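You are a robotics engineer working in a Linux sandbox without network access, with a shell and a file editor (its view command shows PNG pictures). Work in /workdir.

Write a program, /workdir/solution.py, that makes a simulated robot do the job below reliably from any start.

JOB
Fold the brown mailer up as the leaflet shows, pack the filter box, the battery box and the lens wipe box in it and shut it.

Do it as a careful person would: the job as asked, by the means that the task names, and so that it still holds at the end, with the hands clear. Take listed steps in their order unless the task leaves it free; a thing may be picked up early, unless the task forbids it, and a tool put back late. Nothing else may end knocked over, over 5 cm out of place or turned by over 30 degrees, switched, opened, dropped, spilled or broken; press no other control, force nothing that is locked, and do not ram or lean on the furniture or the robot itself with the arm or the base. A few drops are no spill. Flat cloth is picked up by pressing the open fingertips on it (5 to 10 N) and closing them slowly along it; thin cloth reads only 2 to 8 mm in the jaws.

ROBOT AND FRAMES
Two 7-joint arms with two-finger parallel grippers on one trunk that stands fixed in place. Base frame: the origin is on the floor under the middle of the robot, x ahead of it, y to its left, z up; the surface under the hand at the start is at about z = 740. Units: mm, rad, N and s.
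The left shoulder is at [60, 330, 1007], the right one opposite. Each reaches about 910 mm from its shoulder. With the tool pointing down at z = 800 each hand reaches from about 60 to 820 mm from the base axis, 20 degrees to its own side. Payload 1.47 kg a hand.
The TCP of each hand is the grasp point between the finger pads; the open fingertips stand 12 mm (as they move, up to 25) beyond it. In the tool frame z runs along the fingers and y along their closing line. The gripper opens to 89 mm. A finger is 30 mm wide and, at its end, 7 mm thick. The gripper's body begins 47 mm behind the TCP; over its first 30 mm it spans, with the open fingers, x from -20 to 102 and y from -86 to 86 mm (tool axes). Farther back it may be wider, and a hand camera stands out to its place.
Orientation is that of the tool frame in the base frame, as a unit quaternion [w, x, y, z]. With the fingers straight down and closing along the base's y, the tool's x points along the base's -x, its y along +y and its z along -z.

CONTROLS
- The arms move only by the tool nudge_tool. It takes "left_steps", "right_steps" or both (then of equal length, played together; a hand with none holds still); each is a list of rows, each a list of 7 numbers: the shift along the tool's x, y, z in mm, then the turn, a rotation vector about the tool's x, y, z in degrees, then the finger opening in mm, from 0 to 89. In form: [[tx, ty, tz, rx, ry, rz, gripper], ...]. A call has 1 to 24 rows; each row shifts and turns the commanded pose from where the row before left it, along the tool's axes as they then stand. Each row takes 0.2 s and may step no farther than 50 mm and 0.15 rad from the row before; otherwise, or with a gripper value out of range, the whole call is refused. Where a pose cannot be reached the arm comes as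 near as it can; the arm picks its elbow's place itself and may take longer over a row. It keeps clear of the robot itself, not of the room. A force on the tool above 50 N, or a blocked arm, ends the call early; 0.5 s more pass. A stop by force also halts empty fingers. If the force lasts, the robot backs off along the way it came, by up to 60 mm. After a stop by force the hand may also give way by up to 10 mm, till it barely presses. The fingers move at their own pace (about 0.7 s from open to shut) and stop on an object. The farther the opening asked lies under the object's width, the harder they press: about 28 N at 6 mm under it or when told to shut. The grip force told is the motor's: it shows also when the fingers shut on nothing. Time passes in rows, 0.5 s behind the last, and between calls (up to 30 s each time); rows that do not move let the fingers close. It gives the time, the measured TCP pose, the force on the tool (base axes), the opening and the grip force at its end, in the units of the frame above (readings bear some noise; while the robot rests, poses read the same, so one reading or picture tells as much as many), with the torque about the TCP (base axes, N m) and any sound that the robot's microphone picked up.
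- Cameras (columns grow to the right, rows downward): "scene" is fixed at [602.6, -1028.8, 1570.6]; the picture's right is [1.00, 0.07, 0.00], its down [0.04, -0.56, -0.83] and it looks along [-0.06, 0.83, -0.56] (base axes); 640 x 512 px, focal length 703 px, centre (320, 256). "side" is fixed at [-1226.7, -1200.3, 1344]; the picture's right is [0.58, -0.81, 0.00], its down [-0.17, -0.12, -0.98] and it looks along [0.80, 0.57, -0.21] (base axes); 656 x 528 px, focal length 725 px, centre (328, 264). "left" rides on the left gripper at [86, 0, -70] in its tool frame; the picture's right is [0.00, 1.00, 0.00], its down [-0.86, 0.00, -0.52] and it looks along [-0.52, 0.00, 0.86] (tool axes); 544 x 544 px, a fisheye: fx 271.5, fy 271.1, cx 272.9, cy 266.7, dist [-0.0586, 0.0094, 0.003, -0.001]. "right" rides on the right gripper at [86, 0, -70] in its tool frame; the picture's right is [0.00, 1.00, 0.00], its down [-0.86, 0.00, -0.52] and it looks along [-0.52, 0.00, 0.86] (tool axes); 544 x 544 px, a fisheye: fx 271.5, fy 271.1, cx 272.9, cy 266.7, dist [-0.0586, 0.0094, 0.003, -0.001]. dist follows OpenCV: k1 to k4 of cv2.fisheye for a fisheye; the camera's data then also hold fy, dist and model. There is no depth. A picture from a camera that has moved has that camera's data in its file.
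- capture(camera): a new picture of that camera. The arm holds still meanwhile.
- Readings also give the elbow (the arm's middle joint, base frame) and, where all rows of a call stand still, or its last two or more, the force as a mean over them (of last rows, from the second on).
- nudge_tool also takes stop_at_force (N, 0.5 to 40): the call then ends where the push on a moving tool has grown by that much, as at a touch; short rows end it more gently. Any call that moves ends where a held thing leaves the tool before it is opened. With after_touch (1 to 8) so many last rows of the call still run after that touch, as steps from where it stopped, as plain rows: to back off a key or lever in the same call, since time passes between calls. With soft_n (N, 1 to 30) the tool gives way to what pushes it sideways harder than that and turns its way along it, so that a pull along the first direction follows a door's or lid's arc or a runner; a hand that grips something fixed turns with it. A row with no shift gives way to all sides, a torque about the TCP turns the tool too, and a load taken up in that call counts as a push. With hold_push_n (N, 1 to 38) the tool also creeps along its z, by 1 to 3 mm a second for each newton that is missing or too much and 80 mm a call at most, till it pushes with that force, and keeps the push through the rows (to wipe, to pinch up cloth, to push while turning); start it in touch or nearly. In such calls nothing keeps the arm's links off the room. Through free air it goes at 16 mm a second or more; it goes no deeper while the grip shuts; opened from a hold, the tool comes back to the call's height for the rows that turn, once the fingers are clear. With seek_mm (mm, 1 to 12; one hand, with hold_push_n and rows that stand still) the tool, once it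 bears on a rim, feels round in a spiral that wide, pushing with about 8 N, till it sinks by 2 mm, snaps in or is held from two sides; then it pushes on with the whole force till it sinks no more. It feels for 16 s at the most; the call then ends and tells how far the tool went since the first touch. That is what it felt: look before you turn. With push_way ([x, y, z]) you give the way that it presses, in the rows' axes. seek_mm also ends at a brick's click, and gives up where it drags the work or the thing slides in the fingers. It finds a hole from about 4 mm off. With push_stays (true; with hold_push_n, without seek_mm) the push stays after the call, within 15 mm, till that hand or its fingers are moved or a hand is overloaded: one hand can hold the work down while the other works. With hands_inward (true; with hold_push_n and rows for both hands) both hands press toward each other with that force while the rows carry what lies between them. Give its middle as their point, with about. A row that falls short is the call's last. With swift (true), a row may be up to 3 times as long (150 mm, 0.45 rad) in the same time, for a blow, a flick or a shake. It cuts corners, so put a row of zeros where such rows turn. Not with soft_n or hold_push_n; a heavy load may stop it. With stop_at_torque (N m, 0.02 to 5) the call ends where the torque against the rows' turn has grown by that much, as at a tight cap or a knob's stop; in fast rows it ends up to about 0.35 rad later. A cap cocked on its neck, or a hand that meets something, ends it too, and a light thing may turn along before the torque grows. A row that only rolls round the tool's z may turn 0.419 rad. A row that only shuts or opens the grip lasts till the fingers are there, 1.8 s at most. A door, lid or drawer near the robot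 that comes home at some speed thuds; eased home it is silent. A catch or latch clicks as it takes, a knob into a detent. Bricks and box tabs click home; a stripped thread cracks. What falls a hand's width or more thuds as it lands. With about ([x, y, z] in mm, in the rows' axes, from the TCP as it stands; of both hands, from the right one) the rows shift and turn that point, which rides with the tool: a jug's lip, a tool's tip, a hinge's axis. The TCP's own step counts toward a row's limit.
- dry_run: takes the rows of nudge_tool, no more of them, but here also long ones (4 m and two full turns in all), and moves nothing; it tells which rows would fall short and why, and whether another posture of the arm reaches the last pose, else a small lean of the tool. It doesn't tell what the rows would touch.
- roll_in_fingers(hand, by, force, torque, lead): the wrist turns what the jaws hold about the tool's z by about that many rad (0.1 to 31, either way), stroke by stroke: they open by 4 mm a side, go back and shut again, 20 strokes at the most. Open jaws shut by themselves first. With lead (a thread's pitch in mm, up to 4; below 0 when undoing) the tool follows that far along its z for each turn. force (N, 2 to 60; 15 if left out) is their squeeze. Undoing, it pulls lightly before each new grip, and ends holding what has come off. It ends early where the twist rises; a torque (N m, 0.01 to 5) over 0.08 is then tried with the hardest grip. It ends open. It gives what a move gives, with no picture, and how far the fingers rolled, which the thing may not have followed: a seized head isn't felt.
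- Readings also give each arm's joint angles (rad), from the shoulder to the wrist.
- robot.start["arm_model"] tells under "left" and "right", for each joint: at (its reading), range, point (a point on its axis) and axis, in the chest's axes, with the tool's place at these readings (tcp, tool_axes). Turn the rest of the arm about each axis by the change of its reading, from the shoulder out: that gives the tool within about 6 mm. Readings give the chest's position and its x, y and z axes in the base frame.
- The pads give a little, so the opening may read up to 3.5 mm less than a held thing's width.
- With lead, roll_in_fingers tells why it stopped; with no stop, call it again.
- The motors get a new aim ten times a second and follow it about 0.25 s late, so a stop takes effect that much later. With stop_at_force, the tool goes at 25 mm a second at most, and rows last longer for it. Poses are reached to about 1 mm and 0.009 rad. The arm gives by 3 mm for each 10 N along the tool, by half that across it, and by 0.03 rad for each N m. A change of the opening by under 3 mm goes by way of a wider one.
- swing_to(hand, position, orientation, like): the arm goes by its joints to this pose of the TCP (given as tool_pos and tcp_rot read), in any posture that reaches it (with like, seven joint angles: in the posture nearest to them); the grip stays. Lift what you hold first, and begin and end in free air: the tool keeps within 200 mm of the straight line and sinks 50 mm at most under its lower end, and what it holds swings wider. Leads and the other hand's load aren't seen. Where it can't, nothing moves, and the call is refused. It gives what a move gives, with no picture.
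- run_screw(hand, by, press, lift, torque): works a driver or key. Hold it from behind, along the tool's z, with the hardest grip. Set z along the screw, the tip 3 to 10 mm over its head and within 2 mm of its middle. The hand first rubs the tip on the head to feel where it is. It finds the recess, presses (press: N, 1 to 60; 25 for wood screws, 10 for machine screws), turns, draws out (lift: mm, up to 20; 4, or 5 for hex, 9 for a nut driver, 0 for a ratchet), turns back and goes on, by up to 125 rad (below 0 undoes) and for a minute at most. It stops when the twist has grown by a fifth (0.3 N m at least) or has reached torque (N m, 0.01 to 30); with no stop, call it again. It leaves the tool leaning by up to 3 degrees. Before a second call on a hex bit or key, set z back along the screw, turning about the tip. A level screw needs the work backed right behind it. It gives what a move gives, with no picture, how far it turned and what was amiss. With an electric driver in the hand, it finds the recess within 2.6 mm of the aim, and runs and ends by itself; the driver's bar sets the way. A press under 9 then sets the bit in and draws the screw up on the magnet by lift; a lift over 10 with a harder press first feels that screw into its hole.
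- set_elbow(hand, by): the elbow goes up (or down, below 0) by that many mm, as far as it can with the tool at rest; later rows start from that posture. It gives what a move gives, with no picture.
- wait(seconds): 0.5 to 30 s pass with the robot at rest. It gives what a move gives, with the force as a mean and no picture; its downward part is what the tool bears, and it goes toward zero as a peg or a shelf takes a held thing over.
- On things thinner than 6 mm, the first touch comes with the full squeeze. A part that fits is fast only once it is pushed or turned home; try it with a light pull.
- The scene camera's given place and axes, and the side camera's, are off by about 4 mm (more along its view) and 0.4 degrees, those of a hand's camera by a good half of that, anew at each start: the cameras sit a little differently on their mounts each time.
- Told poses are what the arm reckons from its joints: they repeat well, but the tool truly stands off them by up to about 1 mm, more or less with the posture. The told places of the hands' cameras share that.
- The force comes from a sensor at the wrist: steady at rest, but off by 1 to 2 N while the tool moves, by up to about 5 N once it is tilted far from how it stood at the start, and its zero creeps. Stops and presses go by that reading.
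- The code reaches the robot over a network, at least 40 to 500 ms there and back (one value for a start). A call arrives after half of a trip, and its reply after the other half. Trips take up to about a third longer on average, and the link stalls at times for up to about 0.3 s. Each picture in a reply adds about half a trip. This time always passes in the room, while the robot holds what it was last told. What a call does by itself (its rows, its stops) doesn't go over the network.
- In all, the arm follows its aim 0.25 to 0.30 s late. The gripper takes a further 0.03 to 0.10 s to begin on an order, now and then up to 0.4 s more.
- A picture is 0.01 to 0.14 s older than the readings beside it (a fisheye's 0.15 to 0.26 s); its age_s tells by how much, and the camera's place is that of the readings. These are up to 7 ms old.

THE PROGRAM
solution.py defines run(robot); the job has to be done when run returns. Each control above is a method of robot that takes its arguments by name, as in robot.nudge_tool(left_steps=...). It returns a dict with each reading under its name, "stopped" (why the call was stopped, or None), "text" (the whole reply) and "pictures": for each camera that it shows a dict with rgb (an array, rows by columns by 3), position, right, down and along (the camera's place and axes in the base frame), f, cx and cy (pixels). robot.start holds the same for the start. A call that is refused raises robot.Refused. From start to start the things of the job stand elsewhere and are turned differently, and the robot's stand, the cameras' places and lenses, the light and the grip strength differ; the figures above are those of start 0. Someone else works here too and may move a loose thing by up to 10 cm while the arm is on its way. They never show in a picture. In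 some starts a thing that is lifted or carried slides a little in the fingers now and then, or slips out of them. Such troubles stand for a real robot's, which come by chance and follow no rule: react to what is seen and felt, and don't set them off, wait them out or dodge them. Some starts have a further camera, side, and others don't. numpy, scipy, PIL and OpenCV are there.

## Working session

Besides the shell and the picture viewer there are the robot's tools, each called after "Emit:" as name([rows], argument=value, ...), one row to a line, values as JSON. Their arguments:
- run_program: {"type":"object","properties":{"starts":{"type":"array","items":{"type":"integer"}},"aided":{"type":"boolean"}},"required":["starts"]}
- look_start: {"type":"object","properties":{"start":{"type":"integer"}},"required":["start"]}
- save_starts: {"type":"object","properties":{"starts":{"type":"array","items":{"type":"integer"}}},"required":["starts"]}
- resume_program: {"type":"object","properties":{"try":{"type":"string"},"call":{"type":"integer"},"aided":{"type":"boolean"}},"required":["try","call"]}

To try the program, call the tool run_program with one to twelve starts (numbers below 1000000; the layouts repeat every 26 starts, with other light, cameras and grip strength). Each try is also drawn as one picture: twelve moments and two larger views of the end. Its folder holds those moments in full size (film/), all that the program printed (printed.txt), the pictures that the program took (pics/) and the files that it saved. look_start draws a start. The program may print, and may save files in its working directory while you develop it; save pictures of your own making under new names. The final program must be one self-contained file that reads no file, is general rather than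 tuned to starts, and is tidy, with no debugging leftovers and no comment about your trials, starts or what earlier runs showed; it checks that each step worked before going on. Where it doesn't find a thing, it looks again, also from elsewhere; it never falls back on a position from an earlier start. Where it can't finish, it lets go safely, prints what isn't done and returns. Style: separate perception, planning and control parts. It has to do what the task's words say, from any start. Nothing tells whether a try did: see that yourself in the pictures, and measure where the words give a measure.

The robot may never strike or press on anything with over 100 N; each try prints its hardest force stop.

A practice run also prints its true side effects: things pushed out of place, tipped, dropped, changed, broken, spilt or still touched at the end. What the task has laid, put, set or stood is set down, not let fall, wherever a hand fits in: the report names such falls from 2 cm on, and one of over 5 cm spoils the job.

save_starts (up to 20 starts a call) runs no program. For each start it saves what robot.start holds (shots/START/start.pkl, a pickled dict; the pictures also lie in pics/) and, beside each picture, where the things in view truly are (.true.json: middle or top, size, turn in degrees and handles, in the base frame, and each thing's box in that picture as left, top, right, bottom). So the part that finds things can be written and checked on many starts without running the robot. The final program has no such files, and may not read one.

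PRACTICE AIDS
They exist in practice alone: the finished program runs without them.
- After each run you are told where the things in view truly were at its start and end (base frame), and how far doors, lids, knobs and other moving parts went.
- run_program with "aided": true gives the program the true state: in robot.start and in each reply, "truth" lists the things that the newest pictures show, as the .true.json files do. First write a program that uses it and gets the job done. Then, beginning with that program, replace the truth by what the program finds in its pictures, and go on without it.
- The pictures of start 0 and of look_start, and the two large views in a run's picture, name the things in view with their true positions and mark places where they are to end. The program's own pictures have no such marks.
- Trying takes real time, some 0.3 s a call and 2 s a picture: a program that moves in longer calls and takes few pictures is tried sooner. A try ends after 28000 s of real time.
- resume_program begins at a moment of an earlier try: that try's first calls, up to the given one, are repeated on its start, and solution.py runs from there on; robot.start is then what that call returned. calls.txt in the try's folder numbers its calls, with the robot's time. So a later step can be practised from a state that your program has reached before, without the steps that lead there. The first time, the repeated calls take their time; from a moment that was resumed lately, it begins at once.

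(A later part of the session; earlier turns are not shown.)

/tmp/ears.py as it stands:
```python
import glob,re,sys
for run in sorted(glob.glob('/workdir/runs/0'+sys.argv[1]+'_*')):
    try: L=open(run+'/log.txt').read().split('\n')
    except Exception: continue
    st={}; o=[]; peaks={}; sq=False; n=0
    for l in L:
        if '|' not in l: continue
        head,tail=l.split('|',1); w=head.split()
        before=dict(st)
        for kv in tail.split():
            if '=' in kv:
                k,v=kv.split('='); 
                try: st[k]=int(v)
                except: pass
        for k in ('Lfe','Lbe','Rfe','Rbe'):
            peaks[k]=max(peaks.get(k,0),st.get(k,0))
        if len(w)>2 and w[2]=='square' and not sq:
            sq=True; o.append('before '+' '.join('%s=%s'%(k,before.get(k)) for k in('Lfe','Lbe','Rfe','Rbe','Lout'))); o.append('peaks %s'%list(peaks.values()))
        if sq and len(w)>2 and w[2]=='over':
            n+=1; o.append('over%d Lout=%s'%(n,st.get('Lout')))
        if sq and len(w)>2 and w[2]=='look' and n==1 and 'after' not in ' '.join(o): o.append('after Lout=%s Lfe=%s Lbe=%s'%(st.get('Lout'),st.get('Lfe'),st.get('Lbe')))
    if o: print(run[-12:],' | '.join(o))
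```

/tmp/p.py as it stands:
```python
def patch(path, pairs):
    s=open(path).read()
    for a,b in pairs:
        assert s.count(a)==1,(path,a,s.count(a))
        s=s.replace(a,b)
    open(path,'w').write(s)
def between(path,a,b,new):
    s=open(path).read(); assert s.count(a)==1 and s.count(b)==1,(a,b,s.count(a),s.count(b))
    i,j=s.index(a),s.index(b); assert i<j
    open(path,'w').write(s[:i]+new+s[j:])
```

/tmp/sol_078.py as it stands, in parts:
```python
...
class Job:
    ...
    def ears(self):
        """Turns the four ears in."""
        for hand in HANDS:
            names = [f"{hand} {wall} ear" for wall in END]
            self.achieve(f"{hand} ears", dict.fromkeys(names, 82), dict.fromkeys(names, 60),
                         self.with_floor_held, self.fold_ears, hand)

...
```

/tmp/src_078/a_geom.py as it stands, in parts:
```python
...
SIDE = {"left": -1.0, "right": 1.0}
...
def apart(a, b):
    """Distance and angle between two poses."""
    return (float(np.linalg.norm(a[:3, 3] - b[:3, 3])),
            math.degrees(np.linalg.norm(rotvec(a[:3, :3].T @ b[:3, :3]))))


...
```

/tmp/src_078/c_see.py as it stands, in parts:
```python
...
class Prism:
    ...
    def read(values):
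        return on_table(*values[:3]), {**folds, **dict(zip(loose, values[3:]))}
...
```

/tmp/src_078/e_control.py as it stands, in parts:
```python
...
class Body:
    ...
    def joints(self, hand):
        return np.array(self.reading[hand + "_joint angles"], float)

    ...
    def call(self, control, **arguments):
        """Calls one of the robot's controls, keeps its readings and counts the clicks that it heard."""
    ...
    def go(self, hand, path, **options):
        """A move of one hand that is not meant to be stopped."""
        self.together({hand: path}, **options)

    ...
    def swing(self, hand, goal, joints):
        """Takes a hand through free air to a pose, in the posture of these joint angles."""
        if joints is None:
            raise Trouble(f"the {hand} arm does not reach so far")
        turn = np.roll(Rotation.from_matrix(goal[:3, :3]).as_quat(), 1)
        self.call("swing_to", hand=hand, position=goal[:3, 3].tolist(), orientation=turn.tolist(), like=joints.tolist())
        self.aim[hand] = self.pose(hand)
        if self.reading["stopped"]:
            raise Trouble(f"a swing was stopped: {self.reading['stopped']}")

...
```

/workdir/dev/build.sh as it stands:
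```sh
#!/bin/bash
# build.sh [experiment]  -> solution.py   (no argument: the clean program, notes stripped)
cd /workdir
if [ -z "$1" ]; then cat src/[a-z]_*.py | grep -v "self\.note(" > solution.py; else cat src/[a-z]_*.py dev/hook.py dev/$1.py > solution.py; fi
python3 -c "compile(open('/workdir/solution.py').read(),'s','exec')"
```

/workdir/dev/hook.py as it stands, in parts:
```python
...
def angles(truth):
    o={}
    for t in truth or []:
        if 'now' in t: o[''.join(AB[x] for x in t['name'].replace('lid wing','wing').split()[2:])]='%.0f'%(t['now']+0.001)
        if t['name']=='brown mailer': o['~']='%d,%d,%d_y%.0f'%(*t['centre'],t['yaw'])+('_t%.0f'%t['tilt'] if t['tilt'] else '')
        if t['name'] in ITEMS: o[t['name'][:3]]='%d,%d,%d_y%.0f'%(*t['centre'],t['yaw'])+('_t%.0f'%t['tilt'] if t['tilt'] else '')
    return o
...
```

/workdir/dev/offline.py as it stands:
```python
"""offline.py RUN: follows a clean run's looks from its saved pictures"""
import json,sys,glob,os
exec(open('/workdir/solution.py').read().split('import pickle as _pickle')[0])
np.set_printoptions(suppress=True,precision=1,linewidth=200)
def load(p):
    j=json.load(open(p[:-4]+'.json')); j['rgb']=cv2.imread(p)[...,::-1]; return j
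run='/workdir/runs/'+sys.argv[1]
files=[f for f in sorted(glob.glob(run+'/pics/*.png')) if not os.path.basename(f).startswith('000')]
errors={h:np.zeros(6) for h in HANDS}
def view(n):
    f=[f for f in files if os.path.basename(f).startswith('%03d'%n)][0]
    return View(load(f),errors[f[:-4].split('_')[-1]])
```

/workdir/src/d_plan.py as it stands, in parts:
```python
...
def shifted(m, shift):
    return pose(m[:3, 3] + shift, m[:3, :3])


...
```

Emit:
resume_program(try="078_start126", call=355, aided=true)

```text
start 126: the program crashed; ended at 906 s after 5 calls; force stops 1, the hardest at 55 N; side effects: none; picture: runs/081_start126/film.png
truly, at the start (base frame, mm): brown mailer middle [568.0, -14.0, 741.0], turned -82.0 degrees; filter box middle [486.0, 288.0, 748.0], turned 83.0 degrees; brown mailer inside top [572.0, -14.0, 743.0], turned -82.0 degrees; battery box middle [477.0, -259.0, 751.0], turned -82.0 degrees; lens wipe box middle [731.0, -308.0, 749.0], turned 173.0 degrees; brown mailer left front ear middle [459.0, 93.0, 741.0], turned to -0.0 degrees (shut 90.0, open 0.0); brown mailer left outer wall middle [549.0, 114.0, 741.0], turned to 0.0 degrees (shut 90.0, open 0.0); brown mailer left wall top middle [544.0, 149.0, 741.0], turned to 0.0 degrees (shut 90.0, open 0.0); brown mailer left inner wall middle [539.0, 183.0, 741.0], turned to 0.0 degrees (shut 90.0, open 0.0); brown mailer front wall middle [476.0, -28.0, 741.0], turned to 0.0 degrees (shut 90.0, open 0.0); brown mailer left back ear middle [641.0, 120.0, 741.0], turned to 0.0 degrees (shut 90.0, open 0.0); brown mailer right front ear middle [495.0, -149.0, 741.0], turned to -0.0 degrees (shut 90.0, open 0.0); brown mailer back wall middle [660.0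, -1.0, 741.0], turned to -0.0 degrees (shut 90.0, open 0.0); brown mailer right inner wall middle [597.0, -211.0, 741.0], turned to 0.0 degrees (shut 90.0, open 0.0); brown mailer right wall top middle [592.0, -177.0, 741.0], turned to 0.0 degrees (shut 90.0, open 0.0); brown mailer right outer wall middle [587.0, -143.0, 741.0], turned to 0.0 degrees (shut 90.0, open 0.0)
truly, at the end (base frame, mm): brown mailer middle [509.0, -25.0, 741.0], turned -88.0 degrees; filter box middle [485.0, 356.0, 748.0], turned 129.0 degrees; brown mailer inside top [513.0, -25.0, 743.0], turned -88.0 degrees; battery box middle [484.0, -434.0, 751.0], turned -130.0 degrees; lens wipe box middle [731.0, -308.0, 749.0], turned 173.0 degrees; brown mailer tuck flap middle [569.0, -23.0, 952.0], turned to -0.0 degrees (shut 90.0, open 0.0); brown mailer lid middle [569.0, -23.0, 864.0], turned to -0.7 degrees (shut 90.0, open 0.0); brown mailer right lid wing middle [573.0, -133.0, 865.0], turned to 0.2 degrees (shut 90.0, open 0.0); brown mailer left lid wing middle [565.0, 87.0, 865.0], turned to 0.1 degrees (shut 90.0, open 0.0); brown mailer right wall top middle [512.0, -120.0, 805.0], turned to 88.8 degrees (shut 90.0, open 0.0); brown mailer right inner wall middle [512.0, -117.0, 774.0], turned to 90.6 degrees (shut 90.0, open 0.0); brown mailer right outer wall middle [512.0, -124.0, 773.0], turned to 89.6 degrees (shut 90.0, open 0.0); brown mailer right front ear middle [478.0, -121.0, 771.0], turned to 89.6 degrees (shut 90.0, open 0.0); brown mailer right back ear middle [545.0, -119.0, 771.0], turned to 89.6 degrees (shut 90.0, open 0.0); brown mailer front wall middle [448.0, -27.0, 773.0], turned to 91.1 degrees (shut 90.0, open 0.0); brown mailer back wall middle [570.0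, -23.0, 773.0], turned to 90.9 degrees (shut 90.0, open 0.0)
truly, parts that move: brown mailer left front ear turns from 90 (shut) to 0 (open) degrees: -0 at the start, -0 to 83.2 on the way, 70.5 at the end; brown mailer left outer wall turns from 90 (shut) to 0 (open) degrees: 0 at the start, 0 to 42.8 on the way, 3 at the end; brown mailer left wall top turns from 90 (shut) to 0 (open) degrees: 0 at the start, 0 to 1.4 on the way, 0.8 at the end; brown mailer left inner wall turns from 90 (shut) to 0 (open) degrees: 0 at the start, 0 to 26.4 on the way, 26 at the end; brown mailer front wall turns from 90 (shut) to 0 (open) degrees: 0 at the start, 0 to 91.3 on the way, 91.1 at the end; brown mailer left back ear turns from 90 (shut) to 0 (open) degrees: 0 at the start, 0 to 104.9 on the way, 59 at the end; brown mailer right front ear turns from 90 (shut) to 0 (open) degrees: -0 at the start, -0 to 90.2 on the way, 89.6 at the end; brown mailer back wall turns from 90 (shut) to 0 (open) degrees: -0 at the start, -0 to 91.3 on the way, 90.9 at the end
Trying again: swing_to was refused: it found no way there; nothing moved.
Trying again: swing_to was refused: it found no way there; nothing moved.
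Traceback (most recent call last):
  File "solution.py", line 2105, in run
    job.achieve(f"{hand} side wall", expected, {f"{hand} outer": 80, f"{hand} inner": 70}, job.roll, hand)
    ~~~~~~~~~~~^^^^^^^^^^^^^^^^^^^^^^^^^^^^^^^^^^^^^^^^^^^^^^^^^^^^^^^^^^^^^^^^^^^^^^^^^^^^^^^^^^^^^^^^^^^
  File "solution.py", line 1947, in achieve
    self.look(expected)
    ~~~~~~~~~^^^^^^^^^^
  File "solution.py", line 1388, in look
    views = self.views(self.frame[0, 3] - back, self.frame[1, 3], out, False)
  File "solution.py", line 1366, in views
    self.body.stand_both({hand: lookout(hand, x, middle, out, outward) for hand in HANDS})
    ~~~~~~~~~~~~~~~~~~~~^^^^^^^^^^^^^^^^^^^^^^^^^^^^^^^^^^^^^^^^^^^^^^^^^^^^^^^^^^^^^^^^^^
  File "solution.py", line 1329, in stand_both
    self.stand(first, goals[first])
    ~~~~~~~~~~^^^^^^^^^^^^^^^^^^^^^
  File "solution.py", line 1320, in stand
    self.swing(hand, goal, best_posture(self.arms[hand], self.joints(hand), [goal])[0])
    ~~~~~~~~~~^^^^^^^^^^^^^^^^^^^^^^^^^^^^^^^^^^^^^^^^^^^^^^^^^^^^^^^^^^^^^^^^^^^^^^^^^
  File "solution.py", line 1311, in swing
    self.call("swing_to", hand=hand, position=goal[:3, 3].tolist(), orientation=turn.tolist(), like=joints.tolist())
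    ~~~~~~~~~^^^^^^^^^^^^^^^^^^^^^^^^^^^^^^^^^^^^^^^^^^^^^^^^^^^^^^^^^^^^^^^^^^^^^^^^^^^^^^^^^^^^^^^^^^^^^^^^^^^^^^^
  File "solution.py", line 1207, in call
    raise Trouble(f"{control} was refused: {refusal}") from None
<run_path>.Trouble: swing_to was refused: it found no way there; nothing moved
```

```bash
cd /workdir; cut -c1-170 runs/081_start126/log.txt | grep -v -E "load|lift|enter .* \|$"
```

```text
   !! TROUBLE swing_to was refused: it found no way there; nothing moved
   !! TROUBLE swing_to was refused: it found no way there; nothing moved
   !! TROUBLE swing_to was refused: it found no way there; nothing moved
   !! TROUBLE swing_to was refused: it found no way there; nothing moved
   !! TROUBLE swing_to was refused: it found no way there; nothing moved
```

```bash
cd /workdir; tail -12 runs/081_start126/calls.txt; grep -B8 -A8 "swing_to was refused" runs/077_start114/log.txt | cut -c1-170; grep -l "swing_to was refused" runs/0[6-7]*/log.txt runs/07[5-8]*/printed.txt
```

```text
344 891.0 s nudge_tool
345 892.5 s nudge_tool
346 893.6 s nudge_tool
347 894.9 s nudge_tool
348 897.0 s nudge_tool
349 898.7 s nudge_tool
350 901.2 s nudge_tool
351 901.6 s swing_to
352 902.0 s swing_to
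353 903.5 s nudge_tool
354 903.7 s capture
355 903.9 s capture
702.7 #282 load 9.2 [-2.5  0.9 11.2] 42.3 | Lin=119 Ltop=61
703.9 #283 load 9.6 [-1.4  1.7 16.6] 41.2 | Lin=113 Ltop=67
   >> heard: click, click
705.1 #284 load 9.6 [-3.   3.3 24.3] 39.5 | Lin=100 Ltop=80
706.3 #285 load 9.6 [-2.   0.8 29.2] 38.8 | Lin=97 Ltop=84
707.4 #286 load 9.6 [-2.  -0.1 36.3] 38.3 | Lin=94 Ltop=86
708.2 #287 load 9.6 [-1.9  2.3 39.5] 38.1 | Lin=92 Ltop=88
711.8 #288 pressed 2 [-2.7 -1.7 41.4] | Lin=91 Ltop=90
   !! TROUBLE swing_to was refused: it found no way there; nothing moved
737.3 #299 look | Lin=90 Ltop=89
      seen [494.1 -32.4 -89. ] f=88 Rfe=90 b=86 Rbe=90 lid=1 Lfe=90 Lbe=90 Rout=89 Rtop=90 Rin=90 Lout=89 Ltop=90 Lin=90
      grip len 1 cost 2.3 (0, 13, False)
      grip len 1 cost 2.3 (0, 13, False)
747.8 #303 enter right 2.3 |
755.2 #306 hover lens wipe box 1.4 0.1 78.3 |
762.1 #309 gripped 47.2 | len=750,-253,749_y93
   EMULATED SLIP lens wipe box 164
runs/065_start24/log.txt
runs/069_start87/log.txt
runs/077_start114/log.txt
```

View /workdir/runs/081_start126/film.png

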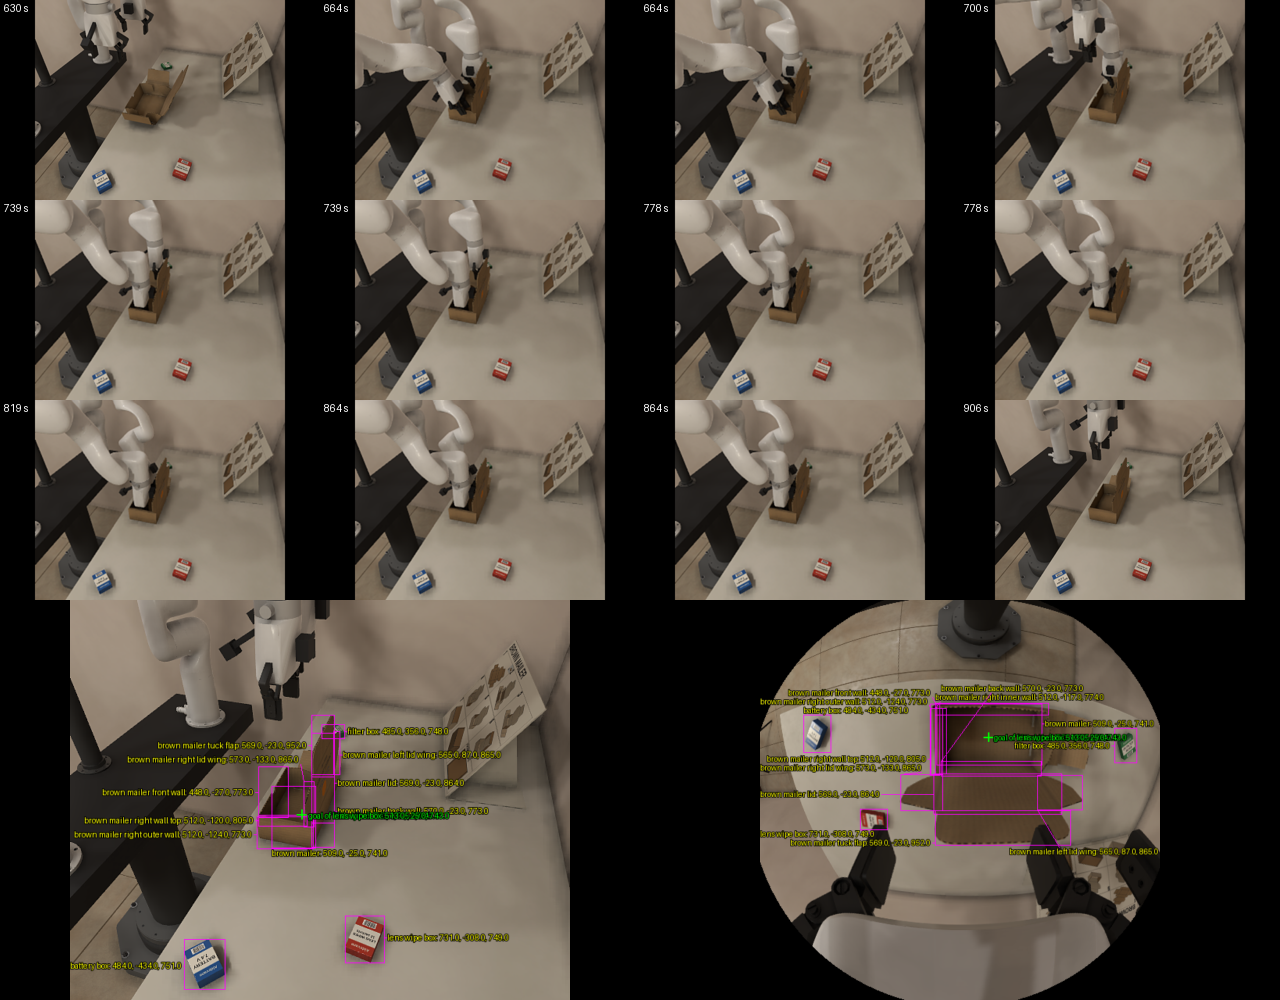

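```bash
cd /workdir; python3 - <<'EOF'
exec(open('/tmp/p.py').read())
patch('src/e_control.py',[('''        """Takes a hand through free air to a pose, in the posture of these joint angles."""
''','''        """Takes a hand through free air to a pose, in the posture of these joint angles.

        Where the other hand is too near for that, it first draws away from it."""
'''),('''        self.call("swing_to", hand=hand, position=goal[:3, 3].tolist(), orientation=turn.tolist(), like=joints.tolist())
''','''        order = dict(hand=hand, position=goal[:3, 3].tolist(), orientation=turn.tolist(), like=joints.tolist())
        try:
            self.call("swing_to", **order)
        except Trouble:
            if apart(*self.aim.values())[0] > 300:
                raise
            self.go(hand, [(shifted(self.aim[hand], -100 * SIDE[hand] * Y), None)])
            self.call("swing_to", **order)
''')])
EOF
dev/build.sh x8
```

```text
(no output)
```

Emit:
resume_program(try="078_start126", call=355, aided=true)

```text
start 126: the program ran to its end; ended at 1182 s after 106 calls; force stops 0; side effects: none; picture: runs/082_start126/film.png
truly, at the start (base frame, mm): brown mailer middle [568.0, -14.0, 741.0], turned -82.0 degrees; filter box middle [486.0, 288.0, 748.0], turned 83.0 degrees; brown mailer inside top [572.0, -14.0, 743.0], turned -82.0 degrees; battery box middle [477.0, -259.0, 751.0], turned -82.0 degrees; lens wipe box middle [731.0, -308.0, 749.0], turned 173.0 degrees; brown mailer left front ear middle [459.0, 93.0, 741.0], turned to -0.0 degrees (shut 90.0, open 0.0); brown mailer left outer wall middle [549.0, 114.0, 741.0], turned to 0.0 degrees (shut 90.0, open 0.0); brown mailer left wall top middle [544.0, 149.0, 741.0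], turned to 0.0 degrees (shut 90.0, open 0.0); brown mailer left inner wall middle [539.0, 183.0, 741.0], turned to 0.0 degrees (shut 90.0, open 0.0); brown mailer front wall middle [476.0, -28.0, 741.0], turned to 0.0 degrees (shut 90.0, open 0.0); brown mailer left back ear middle [641.0, 120.0, 741.0], turned to 0.0 degrees (shut 90.0, open 0.0); brown mailer right front ear middle [495.0, -149.0, 741.0], turned to -0.0 degrees (shut 90.0, open 0.0); brown mailer back wall middle [660.0, -1.0, 741.0], turned to -0.0 degrees (shut 90.0, open 0.0); brown mailer right inner wall middle [597.0, -211.0, 741.0], turned to 0.0 degrees (shut 90.0, open 0.0); brown mailer right wall top middle [592.0, -177.0, 741.0], turned to 0.0 degrees (shut 90.0, open 0.0); brown mailer right outer wall middle [587.0, -143.0, 741.0], turned to 0.0 degrees (shut 90.0, open 0.0)
truly, at the end (base frame, mm): brown mailer middle [507.0, -25.0, 741.0], turned -88.0 degrees; filter box middle [485.0, 356.0, 748.0], turned 129.0 degrees; brown mailer inside top [511.0, -25.0, 743.0], turned -88.0 degrees; battery box middle [484.0, -434.0, 751.0], turned -130.0 degrees; lens wipe box middle [731.0, -308.0, 749.0], turned 173.0 degrees; brown mailer tuck flap middle [575.0, -22.0, 952.0], turned to -0.0 degrees (shut 90.0, open 0.0); brown mailer left lid wing middle [568.0, 88.0, 865.0], turned to -0.3 degrees (shut 90.0, open 0.0); brown mailer right lid wing middle [577.0, -133.0, 865.0], turned to 0.1 degrees (shut 90.0, open 0.0); brown mailer left wall top middle [503.0, 70.0, 805.0], turned to 88.6 degrees (shut 90.0, open 0.0); brown mailer right wall top middle [512.0, -120.0, 805.0], turned to 87.8 degrees (shut 90.0, open 0.0); brown mailer lid middle [572.0, -22.0, 864.0], turned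 to -0.3 degrees (shut 90.0, open 0.0); brown mailer left front ear middle [467.0, 68.0, 774.0], turned to 89.5 degrees (shut 90.0, open 0.0); brown mailer right front ear middle [475.0, -122.0, 774.0], turned to 89.5 degrees (shut 90.0, open 0.0); brown mailer left outer wall middle [503.0, 73.0, 773.0], turned to 89.5 degrees (shut 90.0, open 0.0); brown mailer left inner wall middle [504.0, 66.0, 774.0], turned to 90.7 degrees (shut 90.0, open 0.0); brown mailer right outer wall middle [512.0, -124.0, 773.0], turned to 89.5 degrees (shut 90.0, open 0.0)
truly, parts that move: brown mailer left front ear turns from 90 (shut) to 0 (open) degrees: -0 at the start, -0 to 157.7 on the way, 89.5 at the end; brown mailer left outer wall turns from 90 (shut) to 0 (open) degrees: 0 at the start, 0 to 90.5 on the way, 89.5 at the end; brown mailer left wall top turns from 90 (shut) to 0 (open) degrees: 0 at the start, -2.8 to 89.8 on the way, 88.6 at the end; brown mailer left inner wall turns from 90 (shut) to 0 (open) degrees: 0 at the start, 0 to 138.4 on the way, 90.7 at the end; brown mailer front wall turns from 90 (shut) to 0 (open) degrees: 0 at the start, 0 to 91.2 on the way, 85.5 at the end; brown mailer left back ear turns from 90 (shut) to 0 (open) degrees: 0 at the start, 0 to 156.1 on the way, 89.5 at the end; brown mailer right front ear turns from 90 (shut) to 0 (open) degrees: -0 at the start, -0 to 89.5 on the way, 89.5 at the end; brown mailer back wall turns from 90 (shut) to 0 (open) degrees: -0 at the start, -0 to 90.9 on the way, 88.5 at the end
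Trying again: the left hand did not get hold of the side wall.
```

```bash
cd /workdir; cut -c1-170 runs/082_start126/log.txt | grep -v -E "load|enter .* \|$"
```

```text
   !! TROUBLE swing_to was refused: it found no way there; nothing moved
907.9 #3 enter right 0.1 | Lbe=59 Lfe=71 Rin=91 Rout=90 Rtop=89 b=91 bat=484,-434,751_y-130 f=91 fil=485,356,748_y129 len=731,-308,749_y173 lid=-1 ~=509,-25,741_y-88
913.5 #6 touched [-0.3  0.8  0.2] | Lout=3
916.7 #8 held [-0.   0.2 -0.5] [-1.5 -1.7 24. ] |
929.0 #11 ear [-0.4  0.5 -1.8] | Lbe=84 Lfe=158 Lin=25 Lout=13 Ltop=1
938.7 #14 enter left 1.6 | Lbe=55 Lfe=92 Lout=6 Rtop=88 b=89
949.7 #17 ear [-1.2  0.7 -1. ] | Lbe=156 Lfe=125 Lout=13
974.6 #27 look | Lbe=91 Lfe=74 f=87
      seen [510.  -23.1 -87.8] f=89 Rfe=90 b=88 Rbe=90 lid=0 Lfe=88 Lbe=90 Rout=89 Rtop=89 Rin=90 Lout=17 Ltop=-26 Lin=46
991.3 #31 touched [ 0.5 -0.1  0.1] |
994.5 #33 held [ 0.7 -0.5 -0.6] [-1.5 -1.3 25.7] |
1012.0 #37 grasp side wall 9.2 [ 6.2  0.9 -1.1] | Lfe=75 Lin=41 Lout=18 Ltop=5 f=86 ~=509,-24,741_y-88
   !! TROUBLE the left hand did not get hold of the side wall
1029.6 #45 look | Lin=26 Ltop=1 Rfe=90 ~=507,-26,741_y-88
      seen [508.2 -24.3 -87.8] f=87 Rfe=90 b=88 Rbe=90 lid=0 Lfe=88 Lbe=91 Rout=89 Rtop=89 Rin=90 Lout=24 Ltop=-1 Lin=25
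1046.6 #49 touched [-1.4 -0.7  0.1] | Lbe=90 Lout=22
1049.9 #51 held [-1.2 -0.7 -0.4] [-2.2 -0.4 24.2] |
1063.1 #55 grasp side wall 3.2 [10.1  1.2 -1.1] | Lin=49 Lout=17 Ltop=7 ~=508,-23,741_y-88
1070.9 #57 peak [-0.4  0.  -9.3] | Lfe=88 Lin=9 Lout=79 Ltop=-3 f=85 ~=509,-23,749_y-88_t4
1092.9 #67 look | Lin=25 Ltop=1 ~=508,-24,741_y-87
      seen [508.2 -22.8 -87.3] f=85 Rfe=90 b=88 Rbe=90 lid=1 Lfe=88 Lbe=93 Rout=89 Rtop=89 Rin=90 Lout=42 Ltop=1 Lin=24
1109.9 #71 touched [1.2 0.6 0.2] | Lout=41 ~=508,-25,741_y-87
1113.1 #73 held [ 0.9  0.3 -0.4] [-0.7 -0.9 24. ] |
1125.2 #77 over [-0.3  1.6  1.1] | Lfe=90 Lin=119 Lout=87 Ltop=11 b=88
1125.2 #77 eased [ 0.7 -0.8 23.8] |
1134.8 #84 pinch 9.2 [4.4 2.7 0.9] | Lin=122 Lout=91 Ltop=58 Rin=92 b=89 f=86 ~=508,-24,741_y-87
1137.5 #85 soft 9.2 [2.6 1.2 0.7] [-93.5   1.9  53.1] | Lin=121 Lout=90 Ltop=59
   >> heard: click, click
1154.2 #96 pressed 2 [ 0.   0.6 39.5] | Lin=91 Ltop=90 ~=508,-24,741_y-88
1181.0 #106 look | Ltop=89 ~=507,-25,741_y-88
      seen [508.  -23.8 -87.6] f=86 Rfe=90 b=87 Rbe=90 lid=1 Lfe=90 Lbe=90 Rout=89 Rtop=88 Rin=90 Lout=89 Ltop=90 Lin=90
```

```bash
cd /workdir
dev/build.sh x0
```

```text
(no output)
```

Emit:
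run_program(starts=[133,134,135,136,137,138,139,140,141,142,145,146], aided=true)

```text
start 133: the program ran to its end; ended at 1032 s after 438 calls; force stops 0; side effects: none; picture: runs/083_start133/film.png
truly, at the start (base frame, mm): brown mailer middle [553.0, -239.0, 741.0], turned -105.0 degrees; filter box middle [466.0, 208.0, 748.0], turned -120.0 degrees; brown mailer inside top [557.0, -240.0, 743.0], turned -105.0 degrees; battery box middle [433.0, -475.0, 751.0], turned -110.0 degrees; lens wipe box middle [618.0, -503.0, 749.0], turned 74.0 degrees; brown mailer right front ear middle [433.0, -334.0, 741.0], turned to -0.0 degrees (shut 90.0, open 0.0); brown mailer right wall top middle [510.0, -398.0, 741.0], turned to 0.0 degrees (shut 90.0, open 0.0); brown mailer right inner wall middle [502.0, -432.0, 741.0], turned to 0.0 degrees (shut 90.0, open 0.0); brown mailer right outer wall middle [519.0, -365.0, 741.0], turned to 0.0 degrees (shut 90.0, open 0.0); brown mailer left front ear middle [496.0, -97.0, 741.0], turned to -0.0 degrees (shut 90.0, open 0.0); brown mailer front wall middle [464.0, -215.0, 741.0], turned to 0.0 degrees (shut 90.0, open 0.0); brown mailer left inner wall middle [605.0, -47.0, 741.0], turned to 0.0 degrees (shut 90.0, open 0.0); brown mailer right back ear middle [610.0, -381.0, 741.0], turned to 0.0 degrees (shut 90.0, open 0.0); brown mailer left wall top middle [596.0, -80.0, 741.0], turned to 0.0 degrees (shut 90.0, open 0.0); brown mailer left outer wall middle [587.0, -114.0, 741.0], turned to 0.0 degrees (shut 90.0, open 0.0); brown mailer back wall middle [643.0, -263.0, 741.0], turned to -0.0 degrees (shut 90.0, open 0.0)
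truly, at the end (base frame, mm): brown mailer middle [473.0, 56.0, 741.0], turned -93.0 degrees; filter box middle [464.0, 277.0, 748.0], turned -50.0 degrees; brown mailer inside top [477.0, 56.0, 743.0], turned -93.0 degrees; battery box middle [433.0, -528.0, 751.0], turned -130.0 degrees; lens wipe box middle [618.0, -503.0, 749.0], turned 74.0 degrees; brown mailer tuck flap middle [585.0, 50.0, 946.0], turned to -0.0 degrees (shut 90.0, open 0.0); brown mailer right lid wing middle [557.0, -59.0, 862.0], turned to 0.9 degrees (shut 90.0, open 0.0); brown mailer left inner wall middle [482.0, 220.0, 815.0], turned to 26.4 degrees (shut 90.0, open 0.0); brown mailer left lid wing middle [570.0, 162.0, 862.0], turned to 0.1 degrees (shut 90.0, open 0.0); brown mailer right inner wall middle [462.0, -123.0, 797.0], turned to 22.4 degrees (shut 90.0, open 0.0); brown mailer right front ear middle [428.0, -36.0, 776.0], turned to 91.0 degrees (shut 90.0, open 0.0); brown mailer left front ear middle [439.0, 154.0, 776.0], turned to 88.8 degrees (shut 90.0, open 0.0); brown mailer left wall top middle [481.0, 206.0, 784.0], turned to 0.9 degrees (shut 90.0, open 0.0); brown mailer lid middle [563.0, 51.0, 861.0], turned to -1.2 degrees (shut 90.0, open 0.0); brown mailer right wall top middle [464.0, -101.0, 772.0], turned to 0.4 degrees (shut 90.0, open 0.0); brown mailer front wall middle [406.0, 60.0, 772.0], turned to 80.0 degrees (shut 90.0, open 0.0)
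truly, parts that move: brown mailer right front ear turns from 90 (shut) to 0 (open) degrees: -0 at the start, -0.7 to 157.3 on the way, 91 at the end; brown mailer right wall top turns from 90 (shut) to 0 (open) degrees: 0 at the start, -2.2 to 11.4 on the way, 0.4 at the end; brown mailer right inner wall turns from 90 (shut) to 0 (open) degrees: 0 at the start, 0 to 57.6 on the way, 22.4 at the end; brown mailer right outer wall turns from 90 (shut) to 0 (open) degrees: 0 at the start, 0 to 84.1 on the way, 27.3 at the end; brown mailer left front ear turns from 90 (shut) to 0 (open) degrees: -0 at the start, -2.1 to 154.6 on the way, 88.8 at the end; brown mailer front wall turns from 90 (shut) to 0 (open) degrees: 0 at the start, 0 to 136 on the way, 80 at the end; brown mailer left inner wall turns from 90 (shut) to 0 (open) degrees: 0 at the start, 0 to 55.1 on the way, 26.4 at the end; brown mailer right back ear turns from 90 (shut) to 0 (open) degrees: 0 at the start, -0.8 to 154.7 on the way, 89.4 at the end
Stopped because the right side wall could not be folded. Not done: rolling the side walls over, packing, shutting the lid.

start 134: the program ran to its end; ended at 545 s after 189 calls; force stops 0; side effects: none; picture: runs/083_start134/film.png
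truly, at the start (base frame, mm): brown mailer middle [572.0, -77.0, 741.0], turned -63.0 degrees; filter box middle [568.0, 190.0, 748.0], turned 15.0 degrees; brown mailer inside top [576.0, -75.0, 743.0], turned -63.0 degrees; battery box middle [593.0, -398.0, 751.0], turned 110.0 degrees; lens wipe box middle [739.0, -357.0, 749.0], turned -53.0 degrees; brown mailer left front ear middle [435.0, -10.0, 741.0], turned to -0.0 degrees (shut 90.0, open 0.0); brown mailer left inner wall middle [481.0, 100.0, 741.0], turned to 0.0 degrees (shut 90.0, open 0.0); brown mailer left wall top middle [497.0, 70.0, 741.0], turned to 0.0 degrees (shut 90.0, open 0.0); brown mailer left outer wall middle [513.0, 38.0, 741.0], turned to 0.0 degrees (shut 90.0, open 0.0); brown mailer front wall middle [489.0, -119.0, 741.0], turned to 0.0 degrees (shut 90.0, open 0.0); brown mailer right front ear middle [546.0, -228.0, 741.0], turned to -0.0 degrees (shut 90.0, open 0.0); brown mailer left back ear middle [598.0, 73.0, 741.0], turned to 0.0 degrees (shut 90.0, open 0.0); brown mailer right wall top middle [647.0, -224.0, 741.0], turned to 0.0 degrees (shut 90.0, open 0.0); brown mailer right outer wall middle [631.0, -193.0, 741.0], turned to 0.0 degrees (shut 90.0, open 0.0); brown mailer right inner wall middle [663.0, -255.0, 741.0], turned to 0.0 degrees (shut 90.0, open 0.0); brown mailer back wall middle [655.0, -35.0, 741.0], turned to -0.0 degrees (shut 90.0, open 0.0)
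truly, at the end (base frame, mm): brown mailer middle [545.0, -7.0, 741.0], turned -83.0 degrees; filter box middle [568.0, 373.0, 748.0], turned 40.0 degrees; brown mailer inside top [549.0, -6.0, 743.0], turned -83.0 degrees; battery box middle [593.0, -398.0, 751.0], turned 110.0 degrees; lens wipe box middle [739.0, -357.0, 749.0], turned -53.0 degrees; brown mailer left lid wing middle [633.0, 116.0, 858.0], turned to 0.1 degrees (shut 90.0, open 0.0); brown mailer tuck flap middle [677.0, 10.0, 940.0], turned to -0.0 degrees (shut 90.0, open 0.0); brown mailer left front ear middle [487.0, 81.0, 779.0], turned to 89.8 degrees (shut 90.0, open 0.0); brown mailer right front ear middle [511.0, -105.0, 779.0], turned to 94.7 degrees (shut 90.0, open 0.0); brown mailer right lid wing middle [662.0, -103.0, 858.0], turned to 0.2 degrees (shut 90.0, open 0.0); brown mailer lid middle [647.0, 6.0, 857.0], turned to -0.3 degrees (shut 90.0, open 0.0); brown mailer left back ear middle [578.0, 94.0, 779.0], turned to 88.7 degrees (shut 90.0, open 0.0); brown mailer front wall middle [474.0, -16.0, 771.0], turned to 69.6 degrees (shut 90.0, open 0.0); brown mailer left outer wall middle [528.0, 122.0, 742.0], turned to 0.0 degrees (shut 90.0, open 0.0); brown mailer left wall top middle [524.0, 156.0, 742.0], turned to 0.1 degrees (shut 90.0, open 0.0); brown mailer left inner wall middle [520.0, 190.0, 742.0], turned to 0.0 degrees (shut 90.0, open 0.0)
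truly, parts that move: brown mailer left front ear turns from 90 (shut) to 0 (open) degrees: -0 at the start, -2 to 155.6 on the way, 89.8 at the end; brown mailer left inner wall turns from 90 (shut) to 0 (open) degrees: 0 at the start, 0 to 0 on the way, 0 at the end; brown mailer left wall top turns from 90 (shut) to 0 (open) degrees: 0 at the start, 0 to 0.1 on the way, 0.1 at the end; brown mailer left outer wall turns from 90 (shut) to 0 (open) degrees: 0 at the start, 0 to 0.1 on the way, 0 at the end; brown mailer front wall turns from 90 (shut) to 0 (open) degrees: 0 at the start, -0.3 to 135.9 on the way, 69.6 at the end; brown mailer right front ear turns from 90 (shut) to 0 (open) degrees: -0 at the start, -0.5 to 158.5 on the way, 94.7 at the end; brown mailer left back ear turns from 90 (shut) to 0 (open) degrees: 0 at the start, -3.9 to 154.1 on the way, 88.7 at the end; brown mailer right wall top turns from 90 (shut) to 0 (open) degrees: 0 at the start, -0.2 to 0.5 on the way, 0.2 at the end
Trying again: the right arm does not reach its work.
Trying again: the right arm does not reach its work.
Trying again: the right arm does not reach its work.
Stopped because the right ears could not be folded. Not done: turning the ears in, raising the side walls, rolling the side walls over, packing, shutting the lid.

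start 135: the program ran to its end; ended at 1106 s after 437 calls; force stops 0; side effects: none; picture: runs/083_start135/film.png
truly, at the start (base frame, mm): brown mailer middle [556.0, -6.0, 741.0], turned -104.0 degrees; filter box middle [519.0, 314.0, 748.0], turned -149.0 degrees; brown mailer inside top [560.0, -7.0, 743.0], turned -104.0 degrees; battery box middle [475.0, -297.0, 751.0], turned 112.0 degrees; lens wipe box middle [711.0, -261.0, 749.0], turned 115.0 degrees; brown mailer left inner wall middle [606.0, 186.0, 741.0], turned to 0.0 degrees (shut 90.0, open 0.0); brown mailer left wall top middle [597.0, 153.0, 741.0], turned to 0.0 degrees (shut 90.0, open 0.0); brown mailer left outer wall middle [588.0, 119.0, 741.0], turned to 0.0 degrees (shut 90.0, open 0.0); brown mailer left front ear middle [498.0, 135.0, 741.0], turned to -0.0 degrees (shut 90.0, open 0.0); brown mailer left back ear middle [675.0, 89.0, 741.0], turned to 0.0 degrees (shut 90.0, open 0.0); brown mailer right inner wall middle [507.0, -199.0, 741.0], turned to 0.0 degrees (shut 90.0, open 0.0); brown mailer right front ear middle [437.0, -102.0, 741.0], turned to -0.0 degrees (shut 90.0, open 0.0); brown mailer right wall top middle [515.0, -166.0, 741.0], turned to 0.0 degrees (shut 90.0, open 0.0); brown mailer right outer wall middle [524.0, -132.0, 741.0], turned to 0.0 degrees (shut 90.0, open 0.0); brown mailer front wall middle [466.0, 17.0, 741.0], turned to 0.0 degrees (shut 90.0, open 0.0); brown mailer left lid wing middle [763.0, 55.0, 741.0], turned to 0.0 degrees (shut 90.0, open 0.0)
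truly, at the end (base frame, mm): brown mailer middle [500.0, -56.0, 741.0], turned -87.0 degrees; filter box middle [489.0, -54.0, 751.0], turned -177.0 degrees; brown mailer inside top [504.0, -56.0, 743.0], turned -87.0 degrees; battery box middle [515.0, 3.0, 754.0], turned 93.0 degrees; lens wipe box middle [519.0, -107.0, 752.0], turned 95.0 degrees; brown mailer left wall top middle [495.0, 39.0, 805.0], turned to 87.4 degrees (shut 90.0, open 0.0); brown mailer right wall top middle [506.0, -151.0, 805.0], turned to 87.8 degrees (shut 90.0, open 0.0); brown mailer left front ear middle [460.0, 37.0, 772.0], turned to 89.5 degrees (shut 90.0, open 0.0); brown mailer right front ear middle [471.0, -153.0, 772.0], turned to 89.5 degrees (shut 90.0, open 0.0); brown mailer left lid wing middle [496.0, 32.0, 780.0], turned to 87.9 degrees (shut 90.0, open 0.0); brown mailer right lid wing middle [506.0, -144.0, 780.0], turned to 88.3 degrees (shut 90.0, open 0.0); brown mailer lid middle [502.0, -56.0, 803.0], turned to 91.1 degrees (shut 90.0, open 0.0); brown mailer left outer wall middle [494.0, 42.0, 773.0], turned to 89.6 degrees (shut 90.0, open 0.0); brown mailer left inner wall middle [495.0, 36.0, 774.0], turned to 93.0 degrees (shut 90.0, open 0.0); brown mailer right inner wall middle [506.0, -148.0, 774.0], turned to 92.2 degrees (shut 90.0, open 0.0); brown mailer right outer wall middle [506.0, -155.0, 773.0], turned to 89.6 degrees (shut 90.0, open 0.0)
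truly, parts that move: brown mailer left inner wall turns from 90 (shut) to 0 (open) degrees: 0 at the start, 0 to 140.3 on the way, 93 at the end; brown mailer left wall top turns from 90 (shut) to 0 (open) degrees: 0 at the start, -2.8 to 89 on the way, 87.4 at the end; brown mailer left outer wall turns from 90 (shut) to 0 (open) degrees: 0 at the start, -0.1 to 90.5 on the way, 89.6 at the end; brown mailer left front ear turns from 90 (shut) to 0 (open) degrees: -0 at the start, -1.7 to 156 on the way, 89.5 at the end; brown mailer left back ear turns from 90 (shut) to 0 (open) degrees: 0 at the start, -1.2 to 152.6 on the way, 89.5 at the end; brown mailer right inner wall turns from 90 (shut) to 0 (open) degrees: 0 at the start, 0 to 139.8 on the way, 92.2 at the end; brown mailer right front ear turns from 90 (shut) to 0 (open) degrees: -0 at the start, -0.4 to 158.5 on the way, 89.5 at the end; brown mailer right wall top turns from 90 (shut) to 0 (open) degrees: 0 at the start, -2.9 to 90.7 on the way, 87.8 at the end
The mailer is folded, packed and shut.

start 136: the program ran to its end; ended at 1203 s after 454 calls; force stops 0; side effects: none; picture: runs/083_start136/film.png
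truly, at the start (base frame, mm): brown mailer middle [496.0, -37.0, 741.0], turned -71.0 degrees; filter box middle [527.0, 239.0, 748.0], turned 44.0 degrees; brown mailer inside top [499.0, -36.0, 743.0], turned -71.0 degrees; battery box middle [448.0, -329.0, 751.0], turned -108.0 degrees; lens wipe box middle [712.0, -243.0, 749.0], turned 3.0 degrees; brown mailer left outer wall middle [453.0, 86.0, 741.0], turned to 0.0 degrees (shut 90.0, open 0.0); brown mailer left wall top middle [442.0, 119.0, 741.0], turned to 0.0 degrees (shut 90.0, open 0.0); brown mailer left inner wall middle [430.0, 151.0, 741.0], turned to 0.0 degrees (shut 90.0, open 0.0); brown mailer left back ear middle [542.0, 109.0, 741.0], turned to 0.0 degrees (shut 90.0, open 0.0); brown mailer left front ear middle [369.0, 49.0, 741.0], turned to -0.0 degrees (shut 90.0, open 0.0); brown mailer right front ear middle [449.0, -183.0, 741.0], turned to -0.0 degrees (shut 90.0, open 0.0); brown mailer back wall middle [584.0, -6.0, 741.0], turned to -0.0 degrees (shut 90.0, open 0.0); brown mailer front wall middle [408.0, -67.0, 741.0], turned to 0.0 degrees (shut 90.0, open 0.0); brown mailer left lid wing middle [635.0, 128.0, 741.0], turned to 0.0 degrees (shut 90.0, open 0.0); brown mailer right outer wall middle [538.0, -160.0, 741.0], turned to 0.0 degrees (shut 90.0, open 0.0); brown mailer right wall top middle [549.0, -193.0, 741.0], turned to 0.0 degrees (shut 90.0, open 0.0)
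truly, at the end (base frame, mm): brown mailer middle [486.0, -21.0, 741.0], turned -86.0 degrees; brown mailer inside top [490.0, -21.0, 743.0], turned -86.0 degrees; lens wipe box middle [510.0, -80.0, 752.0], turned 97.0 degrees; brown mailer left wall top middle [479.0, 74.0, 804.0], turned to 91.4 degrees (shut 90.0, open 0.0); brown mailer right wall top middle [492.0, -116.0, 805.0], turned to 90.4 degrees (shut 90.0, open 0.0); brown mailer left front ear middle [444.0, 72.0, 773.0], turned to 89.5 degrees (shut 90.0, open 0.0); brown mailer left lid wing middle [480.0, 67.0, 781.0], turned to 87.9 degrees (shut 90.0, open 0.0); brown mailer right front ear middle [457.0, -118.0, 773.0], turned to 89.5 degrees (shut 90.0, open 0.0); brown mailer right lid wing middle [492.0, -109.0, 781.0], turned to 87.9 degrees (shut 90.0, open 0.0); brown mailer lid middle [487.0, -21.0, 805.0], turned to 90.1 degrees (shut 90.0, open 0.0); brown mailer left outer wall middle [479.0, 77.0, 773.0], turned to 89.6 degrees (shut 90.0, open 0.0); brown mailer left inner wall middle [479.0, 71.0, 773.0], turned to 89.0 degrees (shut 90.0, open 0.0); brown mailer right outer wall middle [492.0, -119.0, 773.0], turned to 89.6 degrees (shut 90.0, open 0.0); brown mailer right inner wall middle [492.0, -113.0, 773.0], turned to 90.0 degrees (shut 90.0, open 0.0); brown mailer tuck flap middle [427.0, -25.0, 776.0], turned to 89.3 degrees (shut 90.0, open 0.0); brown mailer front wall middle [423.0, -25.0, 773.0], turned to 88.1 degrees (shut 90.0, open 0.0)
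truly, parts that move: brown mailer left outer wall turns from 90 (shut) to 0 (open) degrees: 0 at the start, -0.3 to 90.5 on the way, 89.6 at the end; brown mailer left wall top turns from 90 (shut) to 0 (open) degrees: 0 at the start, -1 to 93.4 on the way, 91.4 at the end; brown mailer left inner wall turns from 90 (shut) to 0 (open) degrees: 0 at the start, 0 to 140.1 on the way, 89 at the end; brown mailer left back ear turns from 90 (shut) to 0 (open) degrees: 0 at the start, -2.3 to 151.5 on the way, 89.5 at the end; brown mailer left front ear turns from 90 (shut) to 0 (open) degrees: -0 at the start, -2.6 to 154.9 on the way, 89.5 at the end; brown mailer right front ear turns from 90 (shut) to 0 (open) degrees: -0 at the start, -0.8 to 156.9 on the way, 89.5 at the end; brown mailer back wall turns from 90 (shut) to 0 (open) degrees: -0 at the start, -0.1 to 136 on the way, 89.8 at the end; brown mailer front wall turns from 90 (shut) to 0 (open) degrees: 0 at the start, 0 to 136.4 on the way, 88.1 at the end
The mailer is folded, packed and shut.

start 137: the program ran to its end; ended at 1246 s after 466 calls; force stops 0; side effects: none; picture: runs/083_start137/film.png
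truly, at the start (base frame, mm): brown mailer middle [530.0, -183.0, 741.0], turned -65.0 degrees; filter box middle [507.0, 243.0, 748.0], turned -2.0 degrees; brown mailer inside top [534.0, -182.0, 743.0], turned -65.0 degrees; battery box middle [799.0, -302.0, 751.0], turned 64.0 degrees; lens wipe box middle [733.0, -393.0, 749.0], turned -17.0 degrees; brown mailer right front ear middle [498.0, -333.0, 741.0], turned to -0.0 degrees (shut 90.0, open 0.0); brown mailer right outer wall middle [585.0, -301.0, 741.0], turned to 0.0 degrees (shut 90.0, open 0.0); brown mailer right wall top middle [599.0, -333.0, 741.0], turned to 0.0 degrees (shut 90.0, open 0.0); brown mailer right inner wall middle [614.0, -364.0, 741.0], turned to 0.0 degrees (shut 90.0, open 0.0); brown mailer front wall middle [446.0, -222.0, 741.0], turned to 0.0 degrees (shut 90.0, open 0.0); brown mailer left inner wall middle [447.0, -3.0, 741.0], turned to 0.0 degrees (shut 90.0, open 0.0); brown mailer left wall top middle [461.0, -34.0, 741.0], turned to 0.0 degrees (shut 90.0, open 0.0); brown mailer left outer wall middle [476.0, -65.0, 741.0], turned to 0.0 degrees (shut 90.0, open 0.0); brown mailer right back ear middle [665.0, -256.0, 741.0], turned to 0.0 degrees (shut 90.0, open 0.0); brown mailer left front ear middle [396.0, -111.0, 741.0], turned to -0.0 degrees (shut 90.0, open 0.0); brown mailer left back ear middle [562.0, -34.0, 741.0], turned to 0.0 degrees (shut 90.0, open 0.0)
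truly, at the end (base frame, mm): brown mailer middle [513.0, -37.0, 741.0], turned -86.0 degrees; filter box middle [500.0, -34.0, 751.0], turned 4.0 degrees; brown mailer inside top [517.0, -37.0, 743.0], turned -86.0 degrees; battery box middle [528.0, 23.0, 754.0], turned 94.0 degrees; lens wipe box middle [534.0, -92.0, 752.0], turned -83.0 degrees; brown mailer left wall top middle [507.0, 58.0, 805.0], turned to 87.8 degrees (shut 90.0, open 0.0); brown mailer right wall top middle [519.0, -132.0, 805.0], turned to 87.3 degrees (shut 90.0, open 0.0); brown mailer left front ear middle [473.0, 55.0, 772.0], turned to 89.6 degrees (shut 90.0, open 0.0); brown mailer left lid wing middle [507.0, 51.0, 781.0], turned to 87.9 degrees (shut 90.0, open 0.0); brown mailer right front ear middle [486.0, -134.0, 772.0], turned to 89.5 degrees (shut 90.0, open 0.0); brown mailer right lid wing middle [519.0, -124.0, 781.0], turned to 88.7 degrees (shut 90.0, open 0.0); brown mailer lid middle [514.0, -37.0, 805.0], turned to 89.7 degrees (shut 90.0, open 0.0); brown mailer left outer wall middle [506.0, 61.0, 773.0], turned to 89.6 degrees (shut 90.0, open 0.0); brown mailer left inner wall middle [507.0, 55.0, 774.0], turned to 92.6 degrees (shut 90.0, open 0.0); brown mailer right inner wall middle [519.0, -129.0, 774.0], turned to 92.4 degrees (shut 90.0, open 0.0); brown mailer right outer wall middle [520.0, -135.0, 773.0], turned to 89.6 degrees (shut 90.0, open 0.0)
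truly, parts that move: brown mailer right front ear turns from 90 (shut) to 0 (open) degrees: -0 at the start, -0.6 to 154.5 on the way, 89.5 at the end; brown mailer right outer wall turns from 90 (shut) to 0 (open) degrees: 0 at the start, -0.2 to 90.5 on the way, 89.6 at the end; brown mailer right wall top turns from 90 (shut) to 0 (open) degrees: 0 at the start, -2 to 90.5 on the way, 87.3 at the end; brown mailer right inner wall turns from 90 (shut) to 0 (open) degrees: 0 at the start, 0 to 139.8 on the way, 92.4 at the end; brown mailer front wall turns from 90 (shut) to 0 (open) degrees: 0 at the start, -0.1 to 136.1 on the way, 90.3 at the end; brown mailer left inner wall turns from 90 (shut) to 0 (open) degrees: 0 at the start, 0 to 140 on the way, 92.6 at the end; brown mailer left wall top turns from 90 (shut) to 0 (open) degrees: 0 at the start, -2.1 to 90.4 on the way, 87.8 at the end; brown mailer left outer wall turns from 90 (shut) to 0 (open) degrees: 0 at the start, 0 to 90.5 on the way, 89.6 at the end
The mailer is folded, packed and shut.

start 138: the program ran to its end; ended at 1270 s after 491 calls; force stops 0; side effects: none; picture: runs/083_start138/film.png
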